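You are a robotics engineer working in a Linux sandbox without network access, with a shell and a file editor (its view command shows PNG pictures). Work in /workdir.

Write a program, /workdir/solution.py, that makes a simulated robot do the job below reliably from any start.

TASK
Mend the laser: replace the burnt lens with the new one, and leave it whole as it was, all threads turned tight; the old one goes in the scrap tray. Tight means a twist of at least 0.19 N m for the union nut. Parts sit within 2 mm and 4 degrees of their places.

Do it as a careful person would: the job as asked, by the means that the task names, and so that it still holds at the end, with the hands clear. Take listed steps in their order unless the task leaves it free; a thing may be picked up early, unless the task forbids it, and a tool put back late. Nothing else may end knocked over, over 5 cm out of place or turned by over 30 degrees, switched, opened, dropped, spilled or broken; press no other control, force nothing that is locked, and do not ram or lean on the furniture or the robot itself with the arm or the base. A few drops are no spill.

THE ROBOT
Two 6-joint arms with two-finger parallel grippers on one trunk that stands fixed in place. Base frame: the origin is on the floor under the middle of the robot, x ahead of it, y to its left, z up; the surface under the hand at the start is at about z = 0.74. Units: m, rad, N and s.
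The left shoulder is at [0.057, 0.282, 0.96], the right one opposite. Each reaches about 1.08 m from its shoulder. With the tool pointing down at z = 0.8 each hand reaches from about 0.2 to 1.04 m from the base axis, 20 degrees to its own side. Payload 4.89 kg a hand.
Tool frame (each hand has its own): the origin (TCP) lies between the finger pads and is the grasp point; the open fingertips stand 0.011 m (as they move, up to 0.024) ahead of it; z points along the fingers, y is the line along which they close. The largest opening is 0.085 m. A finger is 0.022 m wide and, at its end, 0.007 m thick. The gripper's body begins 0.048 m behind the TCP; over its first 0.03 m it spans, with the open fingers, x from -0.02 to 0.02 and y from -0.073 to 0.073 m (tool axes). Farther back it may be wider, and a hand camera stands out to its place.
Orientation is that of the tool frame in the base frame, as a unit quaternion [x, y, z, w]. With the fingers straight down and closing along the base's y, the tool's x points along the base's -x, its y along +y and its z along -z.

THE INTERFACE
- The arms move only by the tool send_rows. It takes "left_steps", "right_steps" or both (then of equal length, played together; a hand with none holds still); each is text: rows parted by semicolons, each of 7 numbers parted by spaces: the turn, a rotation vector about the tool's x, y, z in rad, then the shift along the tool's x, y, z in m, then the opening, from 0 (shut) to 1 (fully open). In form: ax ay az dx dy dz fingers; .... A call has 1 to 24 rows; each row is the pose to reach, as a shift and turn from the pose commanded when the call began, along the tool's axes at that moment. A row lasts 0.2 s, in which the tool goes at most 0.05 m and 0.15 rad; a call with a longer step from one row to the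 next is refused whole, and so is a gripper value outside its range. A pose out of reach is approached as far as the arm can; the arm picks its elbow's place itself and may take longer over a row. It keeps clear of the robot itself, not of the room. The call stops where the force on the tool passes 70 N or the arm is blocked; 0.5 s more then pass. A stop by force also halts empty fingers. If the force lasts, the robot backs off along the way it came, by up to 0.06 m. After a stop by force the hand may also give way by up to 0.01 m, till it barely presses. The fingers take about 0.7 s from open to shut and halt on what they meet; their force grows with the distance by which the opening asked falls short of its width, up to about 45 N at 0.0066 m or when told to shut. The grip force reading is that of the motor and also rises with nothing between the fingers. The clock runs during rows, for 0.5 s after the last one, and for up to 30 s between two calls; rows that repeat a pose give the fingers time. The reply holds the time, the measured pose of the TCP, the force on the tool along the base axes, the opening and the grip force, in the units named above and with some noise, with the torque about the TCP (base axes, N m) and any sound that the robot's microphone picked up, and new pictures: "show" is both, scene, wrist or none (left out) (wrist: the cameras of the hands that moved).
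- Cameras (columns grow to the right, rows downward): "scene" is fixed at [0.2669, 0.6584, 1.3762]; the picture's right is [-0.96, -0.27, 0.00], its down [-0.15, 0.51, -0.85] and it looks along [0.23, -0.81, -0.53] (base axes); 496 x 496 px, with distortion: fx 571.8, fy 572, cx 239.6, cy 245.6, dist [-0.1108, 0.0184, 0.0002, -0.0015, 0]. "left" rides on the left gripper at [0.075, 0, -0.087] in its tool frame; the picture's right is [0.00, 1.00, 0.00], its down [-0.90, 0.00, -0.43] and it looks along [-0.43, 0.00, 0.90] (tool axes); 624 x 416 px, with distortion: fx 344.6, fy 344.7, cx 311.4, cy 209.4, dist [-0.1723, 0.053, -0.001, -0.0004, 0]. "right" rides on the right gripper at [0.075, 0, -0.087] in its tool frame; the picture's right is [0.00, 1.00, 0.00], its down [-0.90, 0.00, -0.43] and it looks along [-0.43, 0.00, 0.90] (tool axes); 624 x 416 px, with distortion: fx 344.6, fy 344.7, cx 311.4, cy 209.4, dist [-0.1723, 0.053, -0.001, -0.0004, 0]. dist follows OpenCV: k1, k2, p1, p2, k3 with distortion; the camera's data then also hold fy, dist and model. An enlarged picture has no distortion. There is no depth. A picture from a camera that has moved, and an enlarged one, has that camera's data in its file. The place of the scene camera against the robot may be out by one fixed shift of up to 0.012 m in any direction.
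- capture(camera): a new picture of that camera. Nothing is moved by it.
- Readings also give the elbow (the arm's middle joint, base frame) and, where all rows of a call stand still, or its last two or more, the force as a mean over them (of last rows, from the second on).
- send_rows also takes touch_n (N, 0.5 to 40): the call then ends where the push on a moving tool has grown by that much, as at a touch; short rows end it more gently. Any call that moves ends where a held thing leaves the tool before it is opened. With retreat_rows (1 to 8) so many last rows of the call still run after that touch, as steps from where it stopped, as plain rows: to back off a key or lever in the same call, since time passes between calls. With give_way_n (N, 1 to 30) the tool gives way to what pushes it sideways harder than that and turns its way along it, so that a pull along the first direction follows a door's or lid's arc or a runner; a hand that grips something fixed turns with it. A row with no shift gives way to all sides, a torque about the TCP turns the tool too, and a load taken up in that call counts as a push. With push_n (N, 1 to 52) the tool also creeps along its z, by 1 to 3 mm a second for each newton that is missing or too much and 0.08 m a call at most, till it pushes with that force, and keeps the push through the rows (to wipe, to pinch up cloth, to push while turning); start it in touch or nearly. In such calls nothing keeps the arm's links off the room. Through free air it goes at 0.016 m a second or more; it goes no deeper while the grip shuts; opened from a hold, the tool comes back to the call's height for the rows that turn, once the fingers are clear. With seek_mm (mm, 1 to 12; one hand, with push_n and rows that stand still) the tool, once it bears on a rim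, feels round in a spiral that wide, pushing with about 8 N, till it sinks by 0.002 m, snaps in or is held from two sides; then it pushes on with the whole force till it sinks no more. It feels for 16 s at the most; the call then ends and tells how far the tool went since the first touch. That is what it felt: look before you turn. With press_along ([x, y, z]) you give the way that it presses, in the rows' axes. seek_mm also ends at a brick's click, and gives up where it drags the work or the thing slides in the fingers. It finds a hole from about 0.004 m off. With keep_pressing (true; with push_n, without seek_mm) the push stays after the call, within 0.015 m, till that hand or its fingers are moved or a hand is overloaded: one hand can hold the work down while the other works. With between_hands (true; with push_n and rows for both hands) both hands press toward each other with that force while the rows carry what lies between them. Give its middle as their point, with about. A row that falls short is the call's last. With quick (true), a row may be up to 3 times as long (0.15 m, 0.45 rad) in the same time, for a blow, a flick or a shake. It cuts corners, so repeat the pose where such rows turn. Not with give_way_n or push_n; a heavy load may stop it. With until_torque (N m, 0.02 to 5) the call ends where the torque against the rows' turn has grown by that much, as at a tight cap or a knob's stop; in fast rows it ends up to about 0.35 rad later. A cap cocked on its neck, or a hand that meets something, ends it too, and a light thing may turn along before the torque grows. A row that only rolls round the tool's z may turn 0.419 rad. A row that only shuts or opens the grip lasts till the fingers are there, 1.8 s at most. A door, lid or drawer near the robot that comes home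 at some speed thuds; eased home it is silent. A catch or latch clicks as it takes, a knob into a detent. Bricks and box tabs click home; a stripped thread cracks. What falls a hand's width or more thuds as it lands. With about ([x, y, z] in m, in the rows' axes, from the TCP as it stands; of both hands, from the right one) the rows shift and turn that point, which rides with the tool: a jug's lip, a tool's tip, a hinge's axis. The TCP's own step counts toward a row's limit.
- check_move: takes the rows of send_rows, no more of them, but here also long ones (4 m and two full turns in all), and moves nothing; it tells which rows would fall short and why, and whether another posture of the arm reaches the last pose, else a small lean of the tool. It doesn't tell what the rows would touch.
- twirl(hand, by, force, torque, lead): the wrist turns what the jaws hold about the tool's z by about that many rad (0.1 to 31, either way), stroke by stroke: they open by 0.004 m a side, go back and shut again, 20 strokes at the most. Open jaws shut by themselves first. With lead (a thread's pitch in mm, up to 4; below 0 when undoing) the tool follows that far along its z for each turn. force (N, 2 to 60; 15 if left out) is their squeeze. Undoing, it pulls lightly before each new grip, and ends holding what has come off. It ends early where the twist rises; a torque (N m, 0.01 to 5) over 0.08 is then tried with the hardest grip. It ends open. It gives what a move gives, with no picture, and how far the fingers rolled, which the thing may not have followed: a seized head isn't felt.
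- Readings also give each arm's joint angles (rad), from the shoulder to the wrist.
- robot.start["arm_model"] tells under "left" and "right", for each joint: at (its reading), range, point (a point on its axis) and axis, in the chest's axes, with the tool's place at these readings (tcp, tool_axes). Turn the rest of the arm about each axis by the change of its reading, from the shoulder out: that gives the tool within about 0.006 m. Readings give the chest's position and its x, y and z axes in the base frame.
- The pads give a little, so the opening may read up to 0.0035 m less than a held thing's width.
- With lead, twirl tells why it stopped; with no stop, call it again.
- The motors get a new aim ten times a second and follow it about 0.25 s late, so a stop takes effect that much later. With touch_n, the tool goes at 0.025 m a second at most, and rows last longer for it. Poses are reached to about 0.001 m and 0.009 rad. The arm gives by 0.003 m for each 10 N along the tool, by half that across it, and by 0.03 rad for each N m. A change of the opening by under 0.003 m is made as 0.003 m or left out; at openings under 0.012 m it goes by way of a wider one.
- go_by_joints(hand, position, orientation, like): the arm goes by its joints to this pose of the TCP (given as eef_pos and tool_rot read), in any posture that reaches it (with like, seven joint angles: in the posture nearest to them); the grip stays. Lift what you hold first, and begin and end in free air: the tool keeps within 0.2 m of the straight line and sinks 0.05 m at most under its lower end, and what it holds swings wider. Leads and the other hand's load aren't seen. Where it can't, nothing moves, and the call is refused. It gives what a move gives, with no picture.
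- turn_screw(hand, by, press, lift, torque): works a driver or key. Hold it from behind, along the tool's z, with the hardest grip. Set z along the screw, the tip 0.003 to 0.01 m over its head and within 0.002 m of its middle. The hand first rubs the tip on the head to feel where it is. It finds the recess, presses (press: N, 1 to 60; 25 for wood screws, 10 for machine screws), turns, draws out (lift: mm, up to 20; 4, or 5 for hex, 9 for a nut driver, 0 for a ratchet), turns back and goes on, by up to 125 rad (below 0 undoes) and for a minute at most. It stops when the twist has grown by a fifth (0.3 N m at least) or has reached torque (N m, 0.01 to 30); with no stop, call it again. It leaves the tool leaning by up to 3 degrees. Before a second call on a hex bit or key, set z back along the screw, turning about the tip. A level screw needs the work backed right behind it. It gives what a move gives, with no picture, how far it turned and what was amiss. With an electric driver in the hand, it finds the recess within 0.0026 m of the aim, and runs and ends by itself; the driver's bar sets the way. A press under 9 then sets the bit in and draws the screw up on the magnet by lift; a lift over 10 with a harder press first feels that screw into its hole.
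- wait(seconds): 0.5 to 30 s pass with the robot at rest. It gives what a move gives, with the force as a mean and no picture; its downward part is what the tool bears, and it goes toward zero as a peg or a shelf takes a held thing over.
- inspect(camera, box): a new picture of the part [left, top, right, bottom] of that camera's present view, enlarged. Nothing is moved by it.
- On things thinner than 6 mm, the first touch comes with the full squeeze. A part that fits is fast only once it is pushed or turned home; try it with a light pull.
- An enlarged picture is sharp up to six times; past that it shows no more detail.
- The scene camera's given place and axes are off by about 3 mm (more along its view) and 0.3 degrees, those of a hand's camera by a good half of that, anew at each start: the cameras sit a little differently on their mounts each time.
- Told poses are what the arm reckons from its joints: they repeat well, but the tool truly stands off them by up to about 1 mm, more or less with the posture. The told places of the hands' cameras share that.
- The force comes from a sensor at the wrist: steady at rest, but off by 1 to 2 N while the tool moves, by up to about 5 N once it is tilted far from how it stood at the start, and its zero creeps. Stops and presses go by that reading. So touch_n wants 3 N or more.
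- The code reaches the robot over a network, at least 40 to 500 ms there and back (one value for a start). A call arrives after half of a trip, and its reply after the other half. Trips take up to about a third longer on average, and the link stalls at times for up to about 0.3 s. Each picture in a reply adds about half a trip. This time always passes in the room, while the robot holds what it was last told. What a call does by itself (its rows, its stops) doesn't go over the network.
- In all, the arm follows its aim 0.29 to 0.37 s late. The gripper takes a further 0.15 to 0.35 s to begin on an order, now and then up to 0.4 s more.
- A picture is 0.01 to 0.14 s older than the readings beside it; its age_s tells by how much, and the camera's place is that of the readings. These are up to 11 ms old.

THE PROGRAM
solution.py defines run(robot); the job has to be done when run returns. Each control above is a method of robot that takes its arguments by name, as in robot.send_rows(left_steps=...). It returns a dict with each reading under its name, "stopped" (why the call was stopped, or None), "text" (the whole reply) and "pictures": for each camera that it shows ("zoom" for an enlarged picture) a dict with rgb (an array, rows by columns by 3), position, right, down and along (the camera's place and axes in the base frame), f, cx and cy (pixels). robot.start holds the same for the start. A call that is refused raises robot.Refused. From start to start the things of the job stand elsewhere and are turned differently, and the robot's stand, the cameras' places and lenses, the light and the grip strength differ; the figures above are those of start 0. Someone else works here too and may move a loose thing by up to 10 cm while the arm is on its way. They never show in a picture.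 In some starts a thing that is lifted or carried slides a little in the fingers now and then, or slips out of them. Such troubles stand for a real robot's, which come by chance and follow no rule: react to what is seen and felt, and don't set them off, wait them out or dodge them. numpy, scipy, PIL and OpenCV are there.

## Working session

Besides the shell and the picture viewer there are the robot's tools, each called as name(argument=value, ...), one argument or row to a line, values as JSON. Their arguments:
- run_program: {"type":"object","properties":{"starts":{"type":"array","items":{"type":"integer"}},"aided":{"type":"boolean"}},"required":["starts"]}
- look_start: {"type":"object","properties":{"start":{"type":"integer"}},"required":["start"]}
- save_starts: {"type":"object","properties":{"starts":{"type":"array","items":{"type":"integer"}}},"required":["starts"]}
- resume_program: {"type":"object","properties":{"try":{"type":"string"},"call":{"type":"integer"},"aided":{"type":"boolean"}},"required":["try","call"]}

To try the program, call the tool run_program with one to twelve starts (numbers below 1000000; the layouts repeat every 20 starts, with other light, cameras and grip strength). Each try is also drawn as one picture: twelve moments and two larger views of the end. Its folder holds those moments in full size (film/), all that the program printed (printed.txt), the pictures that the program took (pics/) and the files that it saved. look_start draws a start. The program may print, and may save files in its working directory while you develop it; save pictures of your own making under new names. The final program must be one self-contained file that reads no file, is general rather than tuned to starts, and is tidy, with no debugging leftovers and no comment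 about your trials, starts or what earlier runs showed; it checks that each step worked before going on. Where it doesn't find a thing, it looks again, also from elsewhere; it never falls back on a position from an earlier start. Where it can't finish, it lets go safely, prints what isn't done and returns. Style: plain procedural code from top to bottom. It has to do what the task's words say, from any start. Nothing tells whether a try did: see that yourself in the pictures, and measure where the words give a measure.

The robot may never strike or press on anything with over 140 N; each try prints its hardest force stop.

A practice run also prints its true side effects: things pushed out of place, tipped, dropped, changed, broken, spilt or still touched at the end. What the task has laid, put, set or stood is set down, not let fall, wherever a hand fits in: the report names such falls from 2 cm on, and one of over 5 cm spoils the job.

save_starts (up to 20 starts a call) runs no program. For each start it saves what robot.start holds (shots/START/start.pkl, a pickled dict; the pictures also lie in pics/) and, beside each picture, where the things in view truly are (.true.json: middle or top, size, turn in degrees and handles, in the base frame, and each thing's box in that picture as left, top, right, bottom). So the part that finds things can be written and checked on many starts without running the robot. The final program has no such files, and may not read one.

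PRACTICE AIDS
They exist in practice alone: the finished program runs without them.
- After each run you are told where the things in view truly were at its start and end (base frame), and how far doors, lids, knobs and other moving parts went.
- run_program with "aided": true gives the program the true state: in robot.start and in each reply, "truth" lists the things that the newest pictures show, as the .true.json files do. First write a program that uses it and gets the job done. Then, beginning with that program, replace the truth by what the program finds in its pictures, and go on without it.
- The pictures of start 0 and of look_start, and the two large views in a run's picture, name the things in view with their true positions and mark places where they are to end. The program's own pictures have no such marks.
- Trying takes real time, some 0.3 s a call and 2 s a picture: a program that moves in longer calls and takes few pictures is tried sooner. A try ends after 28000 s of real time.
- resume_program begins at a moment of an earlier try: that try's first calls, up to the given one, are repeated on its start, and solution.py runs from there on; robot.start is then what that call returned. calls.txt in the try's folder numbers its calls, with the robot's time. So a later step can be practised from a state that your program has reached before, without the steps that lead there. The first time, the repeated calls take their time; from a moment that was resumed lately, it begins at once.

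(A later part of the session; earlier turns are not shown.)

run_program(
  starts=[130,131,132,133,134,135,136,137,138,139],
)

```text
start 130: the program ran to its end; ended at 677 s after 332 calls; force stops 0; side effects: none; picture: runs/049_start130/film.png
truly, at the start (base frame, m): new lens middle [0.597, 0.034, 0.748], turned 78.0 degrees; outer cone middle [0.53, -0.085, 0.876], turned -90.0 degrees; union nut middle [0.53, -0.085, 0.839], turned -90.0 degrees; scrap tray top [0.639, -0.128, 0.744], turned 81.0 degrees; nozzle tip middle [0.455, 0.162, 0.756], turned 90.0 degrees; nozzle tip middle [0.455, 0.212, 0.756], turned 90.0 degrees; nozzle tip middle [0.405, 0.162, 0.756], turned 90.0 degrees; blue tray middle [0.605, 0.258, 0.757], turned -90.0 degrees; black sample mount middle [0.55, -0.35, 0.75], turned -90.0 degrees; nozzle tip middle [0.405, 0.212, 0.756], turned 90.0 degrees; nozzle tip middle [0.355, 0.162, 0.756], turned 90.0 degrees; green sample mount middle [0.44, -0.35, 0.75], turned -90.0 degrees; sample box left back ear middle [0.599, -0.439, 0.741], turned to 0.0 degrees (shut 90.0, open 0.0); sample box left side middle [0.503, -0.439, 0.741], turned to 0.0 degrees (shut 90.0, open 0.0)
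truly, at the end (base frame, m): new lens middle [0.53, -0.085, 0.823], turned 78.0 degrees; inner cone middle [0.53, -0.085, 0.867], turned -97.0 degrees; outer cone middle [0.53, -0.085, 0.876], turned -85.0 degrees; union nut middle [0.53, -0.085, 0.839], turned 82.0 degrees; burnt lens middle [0.641, -0.127, 0.752], turned -73.0 degrees; scrap tray top [0.639, -0.128, 0.744], turned 81.0 degrees; scrap tray middle [0.639, -0.128, 0.752], turned -99.0 degrees; nozzle tip middle [0.455, 0.162, 0.756], turned 90.0 degrees; black sample mount middle [0.55, -0.35, 0.75], turned -90.0 degrees; head leaflet middle [0.866, -0.098, 0.873], turned -93.0 degrees; nozzle tip middle [0.405, 0.162, 0.756], turned 90.0 degrees; green sample mount middle [0.44, -0.35, 0.75], turned -90.0 degrees; nozzle tip middle [0.355, 0.162, 0.756], turned 90.0 degrees; nozzle tip middle [0.455, 0.212, 0.756], turned 90.0 degrees; nozzle tip middle [0.405, 0.212, 0.756], turned 90.0 degrees
truly, parts that move: sample box left back ear turns from 90 (shut) to 0 (open) degrees: 0 at the start, 0 to 0 on the way, 0 at the end; sample box left side turns from 90 (shut) to 0 (open) degrees: 0 at the start, 0 to 0 on the way, 0 at the end; sample box left lid wing turns from 90 (shut) to 0 (open) degrees: 0 at the start, 0 to 0 on the way, 0 at the end; sample box left front ear turns from 90 (shut) to 0 (open) degrees: 0 at the start, 0 to 0 on the way, 0 at the end; sample box back wall turns from 90 (shut) to 0 (open) degrees: -0 at the start, -0 to -0 on the way, -0 at the end; sample box front wall turns from 90 (shut) to 0 (open) degrees: -0 at the start, -0 to -0 on the way, -0 at the end; sample box wall top turns from 90 (shut) to 0 (open) degrees: 0 at the start, 0 to 0 on the way, 0 at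 the end
The nut is on its seat and tight at 0.58 N m.
The laser is mended.

start 131: the program ran to its end; ended at 637 s after 354 calls; force stops 0; side effects: none; picture: runs/049_start131/film.png
truly, at the start (base frame, m): new lens middle [0.62, 0.089, 0.748], turned 39.0 degrees; outer cone middle [0.53, 0.065, 0.876], turned -90.0 degrees; union nut middle [0.53, 0.065, 0.839], turned -90.0 degrees; scrap tray top [0.651, -0.093, 0.744], turned 100.0 degrees; black sample mount middle [0.55, -0.2, 0.75], turned -90.0 degrees; blue tray middle [0.605, 0.408, 0.757], turned -90.0 degrees; nozzle tip middle [0.455, 0.362, 0.756], turned 90.0 degrees; green sample mount middle [0.44, -0.2, 0.75], turned -90.0 degrees; nozzle tip middle [0.455, 0.312, 0.756], turned 90.0 degrees; sample box left side middle [0.503, -0.289, 0.741], turned to 0.0 degrees (shut 90.0, open 0.0); nozzle tip middle [0.405, 0.362, 0.756], turned 90.0 degrees; scrap tray middle [0.651, -0.093, 0.752], turned -80.0 degrees; nozzle tip middle [0.405, 0.312, 0.756], turned 90.0 degrees; sample box left back ear middle [0.599, -0.289, 0.741], turned to 0.0 degrees (shut 90.0, open 0.0); sample box left front ear middle [0.406, -0.289, 0.741], turned to 0.0 degrees (shut 90.0, open 0.0); nozzle tip middle [0.355, 0.362, 0.756], turned 90.0 degrees
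truly, at the end (base frame, m): new lens middle [0.53, 0.065, 0.823], turned 71.0 degrees; inner cone middle [0.53, 0.065, 0.867], turned -90.0 degrees; outer cone middle [0.53, 0.065, 0.876], turned -90.0 degrees; union nut middle [0.53, 0.065, 0.839], turned 99.0 degrees; burnt lens middle [0.649, -0.095, 0.752], turned 167.0 degrees; scrap tray top [0.651, -0.093, 0.744], turned 100.0 degrees; scrap tray middle [0.651, -0.093, 0.752], turned -80.0 degrees; head leaflet middle [0.848, 0.076, 0.873], turned -84.0 degrees; nozzle tip middle [0.455, 0.312, 0.756], turned 90.0 degrees; black sample mount middle [0.55, -0.2, 0.75], turned -90.0 degrees; nozzle tip middle [0.405, 0.312, 0.756], turned 90.0 degrees; green sample mount middle [0.44, -0.2, 0.75], turned -90.0 degrees; nozzle tip middle [0.455, 0.362, 0.756], turned 90.0 degrees; nozzle tip middle [0.405, 0.362, 0.756], turned 90.0 degrees; nozzle tip middle [0.355, 0.312, 0.756], turned 90.0 degrees; nozzle tip middle [0.355, 0.362, 0.756], turned 90.0 degrees
truly, parts that move: sample box left side turns from 90 (shut) to 0 (open) degrees: 0 at the start, 0 to 0 on the way, 0 at the end; sample box left back ear turns from 90 (shut) to 0 (open) degrees: 0 at the start, 0 to 0 on the way, 0 at the end; sample box left front ear turns from 90 (shut) to 0 (open) degrees: 0 at the start, 0 to 0 on the way, 0 at the end; sample box left lid wing turns from 90 (shut) to 0 (open) degrees: 0 at the start, 0 to 0 on the way, 0 at the end; sample box lid turns from 90 (shut) to 0 (open) degrees: 0 at the start, 0 to 0 on the way, 0 at the end; sample box back wall turns from 90 (shut) to 0 (open) degrees: -0 at the start, -0 to -0 on the way, -0 at the end; sample box lid flap turns from 90 (shut) to 0 (open) degrees: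 0 at the start, 0 to 0 on the way, 0 at the end
The nut is on its seat and tight at 0.46 N m.
The laser is mended.

start 132: the program ran to its end; ended at 563 s after 326 calls; force stops 0; side effects: none; picture: runs/049_start132/film.png
truly, at the start (base frame, m): new lens middle [0.335, 0.006, 0.748], turned 103.0 degrees; outer cone middle [0.43, -0.035, 0.876], turned -90.0 degrees; union nut middle [0.43, -0.035, 0.839], turned -90.0 degrees; scrap tray top [0.556, -0.12, 0.744], turned 87.0 degrees; head leaflet middle [0.764, -0.017, 0.873], turned -81.0 degrees; blue tray middle [0.505, 0.308, 0.757], turned -90.0 degrees; nozzle tip middle [0.355, 0.212, 0.756], turned 90.0 degrees; black sample mount middle [0.45, -0.3, 0.75], turned -90.0 degrees; scrap tray middle [0.556, -0.12, 0.752], turned -93.0 degrees; nozzle tip middle [0.355, 0.262, 0.756], turned 90.0 degrees; sample box left lid wing middle [0.593, -0.398, 0.741], turned to 0.0 degrees (shut 90.0, open 0.0); sample box left back ear middle [0.499, -0.389, 0.741], turned to 0.0 degrees (shut 90.0, open 0.0)
truly, at the end (base frame, m): inner cone middle [0.43, -0.035, 0.867], turned -90.0 degrees; outer cone middle [0.43, -0.035, 0.876], turned -90.0 degrees; union nut middle [0.43, -0.035, 0.839], turned 88.0 degrees; burnt lens middle [0.556, -0.12, 0.752], turned -133.0 degrees; scrap tray top [0.556, -0.12, 0.744], turned 87.0 degrees; scrap tray middle [0.556, -0.12, 0.752], turned -93.0 degrees; nozzle tip middle [0.355, 0.212, 0.756], turned 90.0 degrees; head leaflet middle [0.764, -0.017, 0.873], turned -81.0 degrees; black sample mount middle [0.45, -0.3, 0.75], turned -90.0 degrees; nozzle tip middle [0.305, 0.212, 0.756], turned 90.0 degrees; green sample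 mount middle [0.34, -0.3, 0.75], turned -90.0 degrees; nozzle tip middle [0.255, 0.212, 0.756], turned 90.0 degrees; nozzle tip middle [0.355, 0.262, 0.756], turned 90.0 degrees; blue tray middle [0.505, 0.308, 0.757], turned -90.0 degrees; nozzle tip middle [0.305, 0.262, 0.756], turned 90.0 degrees; nozzle tip middle [0.255, 0.262, 0.756], turned 90.0 degrees
truly, parts that move: sample box left lid wing turns from 90 (shut) to 0 (open) degrees: 0 at the start, 0 to 0 on the way, 0 at the end; sample box left back ear turns from 90 (shut) to 0 (open) degrees: 0 at the start, 0 to 0 on the way, 0 at the end; sample box left side turns from 90 (shut) to 0 (open) degrees: 0 at the start, 0 to 0 on the way, 0 at the end; sample box left front ear turns from 90 (shut) to 0 (open) degrees: 0 at the start, 0 to 0 on the way, 0 at the end; sample box lid turns from 90 (shut) to 0 (open) degrees: 0 at the start, 0 to 0 on the way, 0 at the end; sample box back wall turns from 90 (shut) to 0 (open) degrees: -0 at the start, -0 to -0 on the way, -0 at the end
The nut is on its seat and tight at 0.62 N m.
The laser is mended.

start 133: the program ran to its end; ended at 552 s after 313 calls; force stops 0; side effects: none; picture: runs/049_start133/film.png
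truly, at the start (base frame, m): new lens middle [0.359, 0.138, 0.748], turned -152.0 degrees; outer cone middle [0.48, 0.065, 0.876], turned -90.0 degrees; union nut middle [0.48, 0.065, 0.839], turned -90.0 degrees; scrap tray top [0.593, -0.087, 0.744], turned 69.0 degrees; black sample mount middle [0.5, -0.2, 0.75], turned -90.0 degrees; sample box left back ear middle [0.549, -0.289, 0.741], turned to 0.0 degrees (shut 90.0, open 0.0); sample box left lid wing middle [0.643, -0.298, 0.741], turned to 0.0 degrees (shut 90.0, open 0.0); sample box left side middle [0.453, -0.289, 0.741], turned to 0.0 degrees (shut 90.0, open 0.0); scrap tray middle [0.593, -0.087, 0.752], turned -111.0 degrees; nozzle tip middle [0.405, 0.312, 0.756], turned 90.0 degrees; green sample mount middle [0.39, -0.2, 0.75], turned -90.0 degrees; blue tray middle [0.555, 0.408, 0.757], turned -90.0 degrees; sample box back wall middle [0.55, -0.4, 0.741], turned to -0.0 degrees (shut 90.0, open 0.0); nozzle tip middle [0.405, 0.362, 0.756], turned 90.0 degrees; sample box lid middle [0.641, -0.4, 0.741], turned to 0.0 degrees (shut 90.0, open 0.0); nozzle tip middle [0.355, 0.312, 0.756], turned 90.0 degrees
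truly, at the end (base frame, m): inner cone middle [0.48, 0.065, 0.867], turned -90.0 degrees; outer cone middle [0.48, 0.065, 0.876], turned -90.0 degrees; union nut middle [0.48, 0.065, 0.839], turned 66.0 degrees; burnt lens middle [0.592, -0.088, 0.752], turned -132.0 degrees; scrap tray top [0.593, -0.087, 0.744], turned 69.0 degrees; scrap tray middle [0.593, -0.087, 0.752], turned -111.0 degrees; nozzle tip middle [0.405, 0.312, 0.756], turned 90.0 degrees; head leaflet middle [0.808, 0.087, 0.873], turned -88.0 degrees; black sample mount middle [0.5, -0.2, 0.75], turned -90.0 degrees; nozzle tip middle [0.355, 0.312, 0.756], turned 90.0 degrees; green sample mount middle [0.39, -0.2, 0.75], turned -90.0 degrees; nozzle tip middle [0.305, 0.312, 0.756], turned 90.0 degrees; nozzle tip middle [0.405, 0.362, 0.756], turned 90.0 degrees; blue tray middle [0.555, 0.408, 0.757], turned -90.0 degrees; nozzle tip middle [0.355, 0.362, 0.756], turned 90.0 degrees; nozzle tip middle [0.305, 0.362, 0.756], turned 90.0 degrees
truly, parts that move: sample box left back ear turns from 90 (shut) to 0 (open) degrees: 0 at the start, 0 to 0 on the way, 0 at the end; sample box left lid wing turns from 90 (shut) to 0 (open) degrees: 0 at the start, 0 to 0 on the way, 0 at the end; sample box left side turns from 90 (shut) to 0 (open) degrees: 0 at the start, 0 to 0 on the way, 0 at the end; sample box back wall turns from 90 (shut) to 0 (open) degrees: -0 at the start, -0 to -0 on the way, -0 at the end; sample box lid turns from 90 (shut) to 0 (open) degrees: 0 at the start, 0 to 0 on the way, 0 at the end; sample box left front ear turns from 90 (shut) to 0 (open) degrees: 0 at the start, 0 to 0 on the way, 0 at the end; sample box lid flap turns from 90 (shut) to 0 (open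) degrees: 0 at the start, 0 to 0 on the way, 0 at the end
The nut is on its seat and tight at 0.44 N m.
The laser is mended.

start 134: the program ran to its end; ended at 635 s after 305 calls; force stops 0; side effects: none; picture: runs/049_start134/film.png
truly, at the start (base frame, m): new lens middle [0.467, 0.149, 0.748], turned 4.0 degrees; outer cone middle [0.43, 0.015, 0.876], turned -90.0 degrees; union nut middle [0.43, 0.015, 0.839], turned -90.0 degrees; scrap tray top [0.507, -0.143, 0.744], turned 85.0 degrees; black sample mount middle [0.45, -0.25, 0.75], turned -90.0 degrees; sample box left back ear middle [0.499, -0.339, 0.741], turned to 0.0 degrees (shut 90.0, open 0.0); sample box left lid wing middle [0.593, -0.348, 0.741], turned to 0.0 degrees (shut 90.0, open 0.0); scrap tray middle [0.507, -0.143, 0.752], turned -95.0 degrees; sample box left side middle [0.403, -0.339, 0.741], turned to 0.0 degrees (shut 90.0, open 0.0); sample box back wall middle [0.5, -0.45, 0.741], turned to -0.0 degrees (shut 90.0, open 0.0); sample box lid middle [0.591, -0.45, 0.741], turned to 0.0 degrees (shut 90.0, open 0.0); blue tray middle [0.505, 0.358, 0.757], turned -90.0 degrees; nozzle tip middle [0.355, 0.262, 0.756], turned 90.0 degrees; sample box middle [0.403, -0.45, 0.741], turned -90.0 degrees; sample box lid flap middle [0.677, -0.45, 0.741], turned to 0.0 degrees (shut 90.0, open 0.0); nozzle tip middle [0.355, 0.312, 0.756], turned 90.0 degrees
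truly, at the end (base frame, m): new lens middle [0.43, 0.015, 0.823], turned 5.0 degrees; inner cone middle [0.43, 0.015, 0.867], turned -90.0 degrees; outer cone middle [0.429, 0.015, 0.876], turned -90.0 degrees; union nut middle [0.43, 0.015, 0.839], turned 79.0 degrees; burnt lens middle [0.506, -0.148, 0.752], turned -124.0 degrees; scrap tray top [0.507, -0.143, 0.744], turned 85.0 degrees; scrap tray middle [0.507, -0.143, 0.752], turned -95.0 degrees; nozzle tip middle [0.355, 0.262, 0.756], turned 90.0 degrees; head leaflet middle [0.756, 0.024, 0.873], turned -93.0 degrees; black sample mount middle [0.45, -0.25, 0.75], turned -90.0 degrees; nozzle tip middle [0.305, 0.262, 0.756], turned 90.0 degrees; green sample mount middle [0.34, -0.25, 0.75], turned -90.0 degrees; nozzle tip middle [0.255, 0.262, 0.756], turned 90.0 degrees; nozzle tip middle [0.355, 0.312, 0.756], turned 90.0 degrees; nozzle tip middle [0.305, 0.312, 0.756], turned 90.0 degrees; blue tray middle [0.505, 0.358, 0.757], turned -90.0 degrees
truly, parts that move: sample box left back ear turns from 90 (shut) to 0 (open) degrees: 0 at the start, 0 to 0 on the way, 0 at the end; sample box left lid wing turns from 90 (shut) to 0 (open) degrees: 0 at the start, 0 to 0 on the way, 0 at the end; sample box left side turns from 90 (shut) to 0 (open) degrees: 0 at the start, 0 to 0 on the way, 0 at the end; sample box back wall turns from 90 (shut) to 0 (open) degrees: -0 at the start, -0 to -0 on the way, -0 at the end; sample box lid turns from 90 (shut) to 0 (open) degrees: 0 at the start, 0 to 0 on the way, 0 at the end; sample box lid flap turns from 90 (shut) to 0 (open) degrees: 0 at the start, 0 to 0 on the way, 0 at the end; sample box left front ear turns from 90 (shut) to 0 (open)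 degrees: 0 at the start, 0 to 0 on the way, 0 at the end
The nut is on its seat and tight at 0.41 N m.
The laser is mended.

start 135: the program ran to its end; ended at 639 s after 304 calls; force stops 0; side effects: none; picture: runs/049_start135/film.png
truly, at the start (base frame, m): new lens middle [0.355, 0.017, 0.748], turned 11.0 degrees; inner cone middle [0.43, -0.035, 0.867], turned -90.0 degrees; outer cone middle [0.43, -0.035, 0.876], turned -90.0 degrees; union nut middle [0.43, -0.035, 0.839], turned -90.0 degrees; scrap tray top [0.49, -0.166, 0.744], turned 102.0 degrees; head leaflet middle [0.675, -0.048, 0.873], turned -89.0 degrees; blue tray middle [0.505, 0.308, 0.757], turned -90.0 degrees; nozzle tip middle [0.355, 0.212, 0.756], turned 90.0 degrees; sample box left lid wing middle [0.593, -0.398, 0.741], turned to 0.0 degrees (shut 90.0, open 0.0); nozzle tip middle [0.355, 0.262, 0.756], turned 90.0 degrees; box leaflet middle [0.819, -0.5, 0.873], turned -90.0 degrees; sample box left back ear middle [0.499, -0.389, 0.741], turned to 0.0 degrees (shut 90.0, open 0.0); black sample mount middle [0.45, -0.3, 0.75], turned -90.0 degrees; nozzle tip middle [0.305, 0.212, 0.756], turned 90.0 degrees; scrap tray middle [0.49, -0.166, 0.752], turned -78.0 degrees; sample box lid middle [0.591, -0.5, 0.741], turned to 0.0 degrees (shut 90.0, open 0.0)
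truly, at the end (base frame, m): inner cone middle [0.429, -0.035, 0.867], turned -90.0 degrees; outer cone middle [0.429, -0.035, 0.876], turned -90.0 degrees; union nut middle [0.43, -0.035, 0.839], turned 82.0 degrees; burnt lens middle [0.491, -0.167, 0.752], turned -116.0 degrees; scrap tray top [0.49, -0.166, 0.744], turned 102.0 degrees; head leaflet middle [0.675, -0.048, 0.873], turned -89.0 degrees; scrap tray middle [0.49, -0.166, 0.752], turned -78.0 degrees; nozzle tip middle [0.355, 0.212, 0.756], turned 90.0 degrees; black sample mount middle [0.45, -0.3, 0.75], turned -90.0 degrees; nozzle tip middle [0.305, 0.212, 0.756], turned 90.0 degrees; green sample mount middle [0.34, -0.3, 0.75], turned -90.0 degrees; nozzle tip middle [0.255, 0.212, 0.756], turned 90.0 degrees; nozzle tip middle [0.355, 0.262, 0.756], turned 90.0 degrees; blue tray middle [0.505, 0.308, 0.757], turned -90.0 degrees; nozzle tip middle [0.305, 0.262, 0.756], turned 90.0 degrees; nozzle tip middle [0.255, 0.262, 0.756], turned 90.0 degrees
truly, parts that move: sample box left lid wing turns from 90 (shut) to 0 (open) degrees: 0 at the start, 0 to 0 on the way, 0 at the end; sample box left back ear turns from 90 (shut) to 0 (open) degrees: 0 at the start, 0 to 0 on the way, 0 at the end; sample box lid turns from 90 (shut) to 0 (open) degrees: 0 at the start, 0 to 0 on the way, 0 at the end; sample box lid flap turns from 90 (shut) to 0 (open) degrees: 0 at the start, 0 to 0 on the way, 0 at the end; sample box left side turns from 90 (shut) to 0 (open) degrees: 0 at the start, 0 to 0 on the way, 0 at the end; sample box left front ear turns from 90 (shut) to 0 (open) degrees: 0 at the start, 0 to 0 on the way, 0 at the end; sample box back wall turns from 90 (shut) to 0 (open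) degrees: -0 at the start, -0 to -0 on the way, -0 at the end
The nut is on its seat and tight at 0.44 N m.
The laser is mended.

start 136: the program ran to its end; ended at 581 s after 304 calls; force stops 0; side effects: none; picture: runs/049_start136/film.png
truly, at the start (base frame, m): new lens middle [0.471, 0.146, 0.748], turned -126.0 degrees; outer cone middle [0.48, 0.015, 0.876], turned -90.0 degrees; union nut middle [0.48, 0.015, 0.839], turned -90.0 degrees; scrap tray top [0.462, -0.139, 0.744], turned 79.0 degrees; blue tray middle [0.555, 0.358, 0.757], turned -90.0 degrees; nozzle tip middle [0.405, 0.312, 0.756], turned 90.0 degrees; black sample mount middle [0.5, -0.25, 0.75], turned -90.0 degrees; scrap tray middle [0.462, -0.139, 0.752], turned -101.0 degrees; green sample mount middle [0.39, -0.25, 0.75], turned -90.0 degrees; sample box left back ear middle [0.549, -0.339, 0.741], turned to 0.0 degrees (shut 90.0, open 0.0); sample box left side middle [0.453, -0.339, 0.741], turned to 0.0 degrees (shut 90.0, open 0.0); sample box left lid wing middle [0.643, -0.348, 0.741], turned to 0.0 degrees (shut 90.0, open 0.0); head leaflet middle [0.821, 0.004, 0.873], turned -75.0 degrees; sample box left front ear middle [0.356, -0.339, 0.741], turned to 0.0 degrees (shut 90.0, open 0.0); sample box back wall middle [0.55, -0.45, 0.741], turned to -0.0 degrees (shut 90.0, open 0.0); sample box middle [0.453, -0.45, 0.741], turned -90.0 degrees
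truly, at the end (base frame, m): new lens middle [0.48, 0.015, 0.823], turned -126.0 degrees; inner cone middle [0.479, 0.015, 0.867], turned -72.0 degrees; outer cone middle [0.48, 0.015, 0.876], turned -72.0 degrees; union nut middle [0.48, 0.015, 0.839], turned 82.0 degrees; burnt lens middle [0.462, -0.138, 0.752], turned -98.0 degrees; scrap tray top [0.462, -0.139, 0.744], turned 79.0 degrees; scrap tray middle [0.462, -0.139, 0.752], turned -101.0 degrees; nozzle tip middle [0.405, 0.262, 0.756], turned 90.0 degrees; black sample mount middle [0.5, -0.25, 0.75], turned -90.0 degrees; nozzle tip middle [0.355, 0.262, 0.756], turned 90.0 degrees; head leaflet middle [0.821, 0.004, 0.873], turned -75.0 degrees; green sample mount middle [0.39, -0.25, 0.75], turned -90.0 degrees; blue tray middle [0.555, 0.358, 0.757], turned -90.0 degrees; nozzle tip middle [0.405, 0.312, 0.756], turned 90.0 degrees; nozzle tip middle [0.305, 0.262, 0.756], turned 90.0 degrees; nozzle tip middle [0.355, 0.312, 0.756], turned 90.0 degrees
truly, parts that move: sample box left back ear turns from 90 (shut) to 0 (open) degrees: 0 at the start, 0 to 0 on the way, 0 at the end; sample box left side turns from 90 (shut) to 0 (open) degrees: 0 at the start, 0 to 0 on the way, 0 at the end; sample box left lid wing turns from 90 (shut) to 0 (open) degrees: 0 at the start, 0 to 0 on the way, 0 at the end; sample box left front ear turns from 90 (shut) to 0 (open) degrees: 0 at the start, 0 to 0 on the way, 0 at the end; sample box back wall turns from 90 (shut) to 0 (open) degrees: -0 at the start, -0 to -0 on the way, -0 at the end; sample box lid turns from 90 (shut) to 0 (open) degrees: 0 at the start, 0 to 0 on the way, 0 at the end; sample box front wall turns from 90 (shut) to 0 (open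) degrees: -0 at the start, -0 to -0 on the way, -0 at the end; sample box wall top turns from 90 (shut) to 0 (open) degrees: 0 at the start, 0 to 0 on the way, 0 at the end
The nut is on its seat and tight at 0.51 N m.
The laser is mended.

start 137: the program ran to its end; ended at 676 s after 336 calls; force stops 0; side effects: none; picture: runs/049_start137/film.png
truly, at the start (base frame, m): new lens middle [0.269, 0.061, 0.748], turned -67.0 degrees; outer cone middle [0.43, 0.015, 0.876], turned -90.0 degrees; union nut middle [0.43, 0.015, 0.839], turned -90.0 degrees; scrap tray top [0.461, -0.138, 0.744], turned 76.0 degrees; sample box left lid wing middle [0.593, -0.348, 0.741], turned to 0.0 degrees (shut 90.0, open 0.0); sample box left back ear middle [0.499, -0.339, 0.741], turned to 0.0 degrees (shut 90.0, open 0.0); black sample mount middle [0.45, -0.25, 0.75], turned -90.0 degrees; box leaflet middle [0.819, -0.45, 0.873], turned -90.0 degrees; head leaflet middle [0.699, 0.013, 0.873], turned -89.0 degrees; blue tray middle [0.505, 0.358, 0.757], turned -90.0 degrees; scrap tray middle [0.461, -0.138, 0.752], turned -104.0 degrees; sample box lid middle [0.591, -0.45, 0.741], turned to 0.0 degrees (shut 90.0, open 0.0); sample box lid flap middle [0.677, -0.45, 0.741], turned to 0.0 degrees (shut 90.0, open 0.0); sample box back wall middle [0.5, -0.45, 0.741], turned to -0.0 degrees (shut 90.0, open 0.0); sample box left side middle [0.403, -0.339, 0.741], turned to 0.0 degrees (shut 90.0, open 0.0); green sample mount middle [0.34, -0.25, 0.75], turned -90.0 degrees
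truly, at the end (base frame, m): inner cone middle [0.43, 0.014, 0.867], turned -56.0 degrees; outer cone middle [0.43, 0.014, 0.876], turned -56.0 degrees; union nut middle [0.43, 0.015, 0.839], turned 84.0 degrees; burnt lens middle [0.461, -0.141, 0.752], turned -115.0 degrees; scrap tray top [0.461, -0.138, 0.744], turned 76.0 degrees; scrap tray middle [0.461, -0.138, 0.752], turned -104.0 degrees; head leaflet middle [0.699, 0.013, 0.873], turned -89.0 degrees; nozzle tip middle [0.355, 0.262, 0.756], turned 90.0 degrees; black sample mount middle [0.45, -0.25, 0.75], turned -90.0 degrees; nozzle tip middle [0.305, 0.262, 0.756], turned 90.0 degrees; blue tray middle [0.505, 0.358, 0.757], turned -90.0 degrees; green sample mount middle [0.34, -0.25, 0.75], turned -90.0 degrees; nozzle tip middle [0.255, 0.262, 0.756], turned 90.0 degrees; nozzle tip middle [0.355, 0.312, 0.756], turned 90.0 degrees; nozzle tip middle [0.305, 0.312, 0.756], turned 90.0 degrees; nozzle tip middle [0.255, 0.312, 0.756], turned 90.0 degrees
truly, parts that move: sample box left lid wing turns from 90 (shut) to 0 (open) degrees: 0 at the start, 0 to 0 on the way, 0 at the end; sample box left back ear turns from 90 (shut) to 0 (open) degrees: 0 at the start, 0 to 0 on the way, 0 at the end; sample box lid turns from 90 (shut) to 0 (open) degrees: 0 at the start, 0 to 0 on the way, 0 at the end; sample box lid flap turns from 90 (shut) to 0 (open) degrees: 0 at the start, 0 to 0 on the way, 0 at the end; sample box back wall turns from 90 (shut) to 0 (open) degrees: -0 at the start, -0 to -0 on the way, -0 at the end; sample box left side turns from 90 (shut) to 0 (open) degrees: 0 at the start, 0 to 0 on the way, 0 at the end; sample box left front ear turns from 90 (shut) to 0 (open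) degrees: 0 at the start, 0 to 0 on the way, 0 at the end; sample box front wall turns from 90 (shut) to 0 (open) degrees: -0 at the start, -0 to -0 on the way, -0 at the end
The nut is on its seat and tight at 0.50 N m.
The laser is mended.

start 138: the program ran to its end; ended at 716 s after 329 calls; force stops 0; side effects: none; picture: runs/049_start138/film.png
truly, at the start (base frame, m): new lens middle [0.411, 0.024, 0.748], turned -101.0 degrees; outer cone middle [0.48, -0.085, 0.876], turned -90.0 degrees; union nut middle [0.48, -0.085, 0.839], turned -90.0 degrees; scrap tray top [0.602, -0.209, 0.744], turned 93.0 degrees; blue tray middle [0.555, 0.258, 0.757], turned -90.0 degrees; nozzle tip middle [0.405, 0.162, 0.756], turned 90.0 degrees; nozzle tip middle [0.405, 0.212, 0.756], turned 90.0 degrees; black sample mount middle [0.5, -0.35, 0.75], turned -90.0 degrees; scrap tray middle [0.602, -0.209, 0.752], turned -87.0 degrees; nozzle tip middle [0.355, 0.162, 0.756], turned 90.0 degrees; nozzle tip middle [0.355, 0.212, 0.756], turned 90.0 degrees; sample box left back ear middle [0.549, -0.439, 0.741], turned to 0.0 degrees (shut 90.0, open 0.0); sample box left lid wing middle [0.643, -0.448, 0.741], turned to 0.0 degrees (shut 90.0, open 0.0); green sample mount middle [0.39, -0.35, 0.75], turned -90.0 degrees; head leaflet middle [0.791, -0.1, 0.873], turned -89.0 degrees; sample box left side middle [0.453, -0.439, 0.741], turned to 0.0 degrees (shut 90.0, open 0.0)
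truly, at the end (base frame, m): new lens middle [0.48, -0.085, 0.823], turned -101.0 degrees; inner cone middle [0.48, -0.085, 0.867], turned -90.0 degrees; outer cone middle [0.48, -0.085, 0.876], turned -90.0 degrees; union nut middle [0.48, -0.085, 0.839], turned 83.0 degrees; burnt lens middle [0.602, -0.208, 0.752], turned -66.0 degrees; scrap tray top [0.602, -0.209, 0.744], turned 93.0 degrees; scrap tray middle [0.602, -0.209, 0.752], turned -87.0 degrees; head leaflet middle [0.791, -0.1, 0.873], turned -89.0 degrees; nozzle tip middle [0.405, 0.162, 0.756], turned 90.0 degrees; black sample mount middle [0.5, -0.35, 0.75], turned -90.0 degrees; nozzle tip middle [0.355, 0.162, 0.756], turned 90.0 degrees; green sample mount middle [0.39, -0.35, 0.75], turned -90.0 degrees; nozzle tip middle [0.305, 0.162, 0.756], turned 90.0 degrees; nozzle tip middle [0.405, 0.212, 0.756], turned 90.0 degrees; nozzle tip middle [0.355, 0.212, 0.756], turned 90.0 degrees; nozzle tip middle [0.305, 0.212, 0.756], turned 90.0 degrees
truly, parts that move: sample box left back ear turns from 90 (shut) to 0 (open) degrees: 0 at the start, 0 to 0 on the way, 0 at the end; sample box left lid wing turns from 90 (shut) to 0 (open) degrees: 0 at the start, 0 to 0 on the way, 0 at the end; sample box left side turns from 90 (shut) to 0 (open) degrees: 0 at the start, 0 to 0 on the way, 0 at the end; sample box left front ear turns from 90 (shut) to 0 (open) degrees: 0 at the start, 0 to 0 on the way, 0 at the end; sample box lid turns from 90 (shut) to 0 (open) degrees: 0 at the start, 0 to 0 on the way, 0 at the end; sample box back wall turns from 90 (shut) to 0 (open) degrees: -0 at the start, -0 to -0 on the way, -0 at the end; sample box lid flap turns from 90 (shut) to 0 (open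) degrees: 0 at the start, 0 to 0 on the way, 0 at the end
The nut is on its seat and tight at 0.54 N m.
The laser is mended.

start 139: the program ran to its end; ended at 540 s after 303 calls; force stops 0; side effects: none; picture: runs/049_start139/film.png
truly, at the start (base frame, m): new lens middle [0.389, 0.074, 0.748], turned 103.0 degrees; outer cone middle [0.48, 0.065, 0.876], turned -90.0 degrees; union nut middle [0.48, 0.065, 0.839], turned -90.0 degrees; scrap tray top [0.549, -0.075, 0.744], turned 65.0 degrees; nozzle tip middle [0.405, 0.312, 0.756], turned 90.0 degrees; nozzle tip middle [0.405, 0.362, 0.756], turned 90.0 degrees; nozzle tip middle [0.355, 0.312, 0.756], turned 90.0 degrees; blue tray middle [0.555, 0.408, 0.757], turned -90.0 degrees; nozzle tip middle [0.355, 0.362, 0.756], turned 90.0 degrees; black sample mount middle [0.5, -0.2, 0.75], turned -90.0 degrees; nozzle tip middle [0.305, 0.312, 0.756], turned 90.0 degrees; sample box left back ear middle [0.549, -0.289, 0.741], turned to 0.0 degrees (shut 90.0, open 0.0); sample box left lid wing middle [0.643, -0.298, 0.741], turned to 0.0 degrees (shut 90.0, open 0.0); nozzle tip middle [0.305, 0.362, 0.756], turned 90.0 degrees; scrap tray middle [0.549, -0.075, 0.752], turned -115.0 degrees; head leaflet middle [0.758, 0.046, 0.873], turned -86.0 degrees
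truly, at the end (base frame, m): new lens middle [0.48, 0.065, 0.823], turned 103.0 degrees; inner cone middle [0.479, 0.065, 0.867], turned -90.0 degrees; outer cone middle [0.479, 0.065, 0.876], turned -90.0 degrees; union nut middle [0.48, 0.065, 0.839], turned 85.0 degrees; burnt lens middle [0.549, -0.073, 0.752], turned 22.0 degrees; scrap tray top [0.549, -0.075, 0.744], turned 65.0 degrees; scrap tray middle [0.549, -0.075, 0.752], turned -115.0 degrees; head leaflet middle [0.758, 0.046, 0.873], turned -86.0 degrees; nozzle tip middle [0.405, 0.312, 0.756], turned 90.0 degrees; nozzle tip middle [0.405, 0.362, 0.756], turned 90.0 degrees; black sample mount middle [0.5, -0.2, 0.75], turned -90.0 degrees; blue tray middle [0.555, 0.408, 0.757], turned -90.0 degrees; nozzle tip middle [0.355, 0.312, 0.756], turned 90.0 degrees; nozzle tip middle [0.355, 0.362, 0.756], turned 90.0 degrees; green sample mount middle [0.39, -0.2, 0.75], turned -90.0 degrees; nozzle tip middle [0.305, 0.312, 0.756], turned 90.0 degrees
truly, parts that move: sample box left back ear turns from 90 (shut) to 0 (open) degrees: 0 at the start, 0 to 0 on the way, 0 at the end; sample box left lid wing turns from 90 (shut) to 0 (open) degrees: 0 at the start, 0 to 0 on the way, 0 at the end; sample box left side turns from 90 (shut) to 0 (open) degrees: 0 at the start, 0 to 0 on the way, 0 at the end; sample box left front ear turns from 90 (shut) to 0 (open) degrees: 0 at the start, 0 to 0 on the way, 0 at the end; sample box back wall turns from 90 (shut) to 0 (open) degrees: -0 at the start, -0 to -0 on the way, -0 at the end; sample box lid turns from 90 (shut) to 0 (open) degrees: 0 at the start, 0 to 0 on the way, 0 at the end
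The nut is on its seat and tight at 0.45 N m.
The laser is mended.
```

```bash
cd /workdir; cat sheet3.py; for d in runs/049_start*; do echo -n "${d#runs/049_start}:$(ls $d/pics/*_right.png | wc -l) "; done; python sheet3.py 049_start132 049_start133 049_start135 049_start137
```

```text
import sys,glob,os
from PIL import Image,ImageDraw
W,H,C=130,87,15
rows=[]
for d in sys.argv[1:]:
    fs=sorted(glob.glob(f'runs/{d}/pics/*_right.png'))[7:]
    R=(len(fs)+C-1)//C
    im=Image.new('RGB',(W*C,H*R+14)); ImageDraw.Draw(im).text((3,1),d,fill=(255,255,0))
    for i,f in enumerate(fs):
        t=Image.open(f).convert('RGB').resize((W,H),Image.LANCZOS); ImageDraw.Draw(t).text((2,1),os.path.basename(f)[:3],fill=(0,255,0)); im.paste(t,(i%C*W,14+i//C*H))
    rows.append(im)
out=Image.new('RGB',(W*C,sum(r.height for r in rows))); y=0
for r in rows: out.paste(r,(0,y)); y+=r.height
out.save('sheet.png')
130:61 131:64 132:52 133:54 134:55 135:52 136:52 137:53 138:52 139:52 
```

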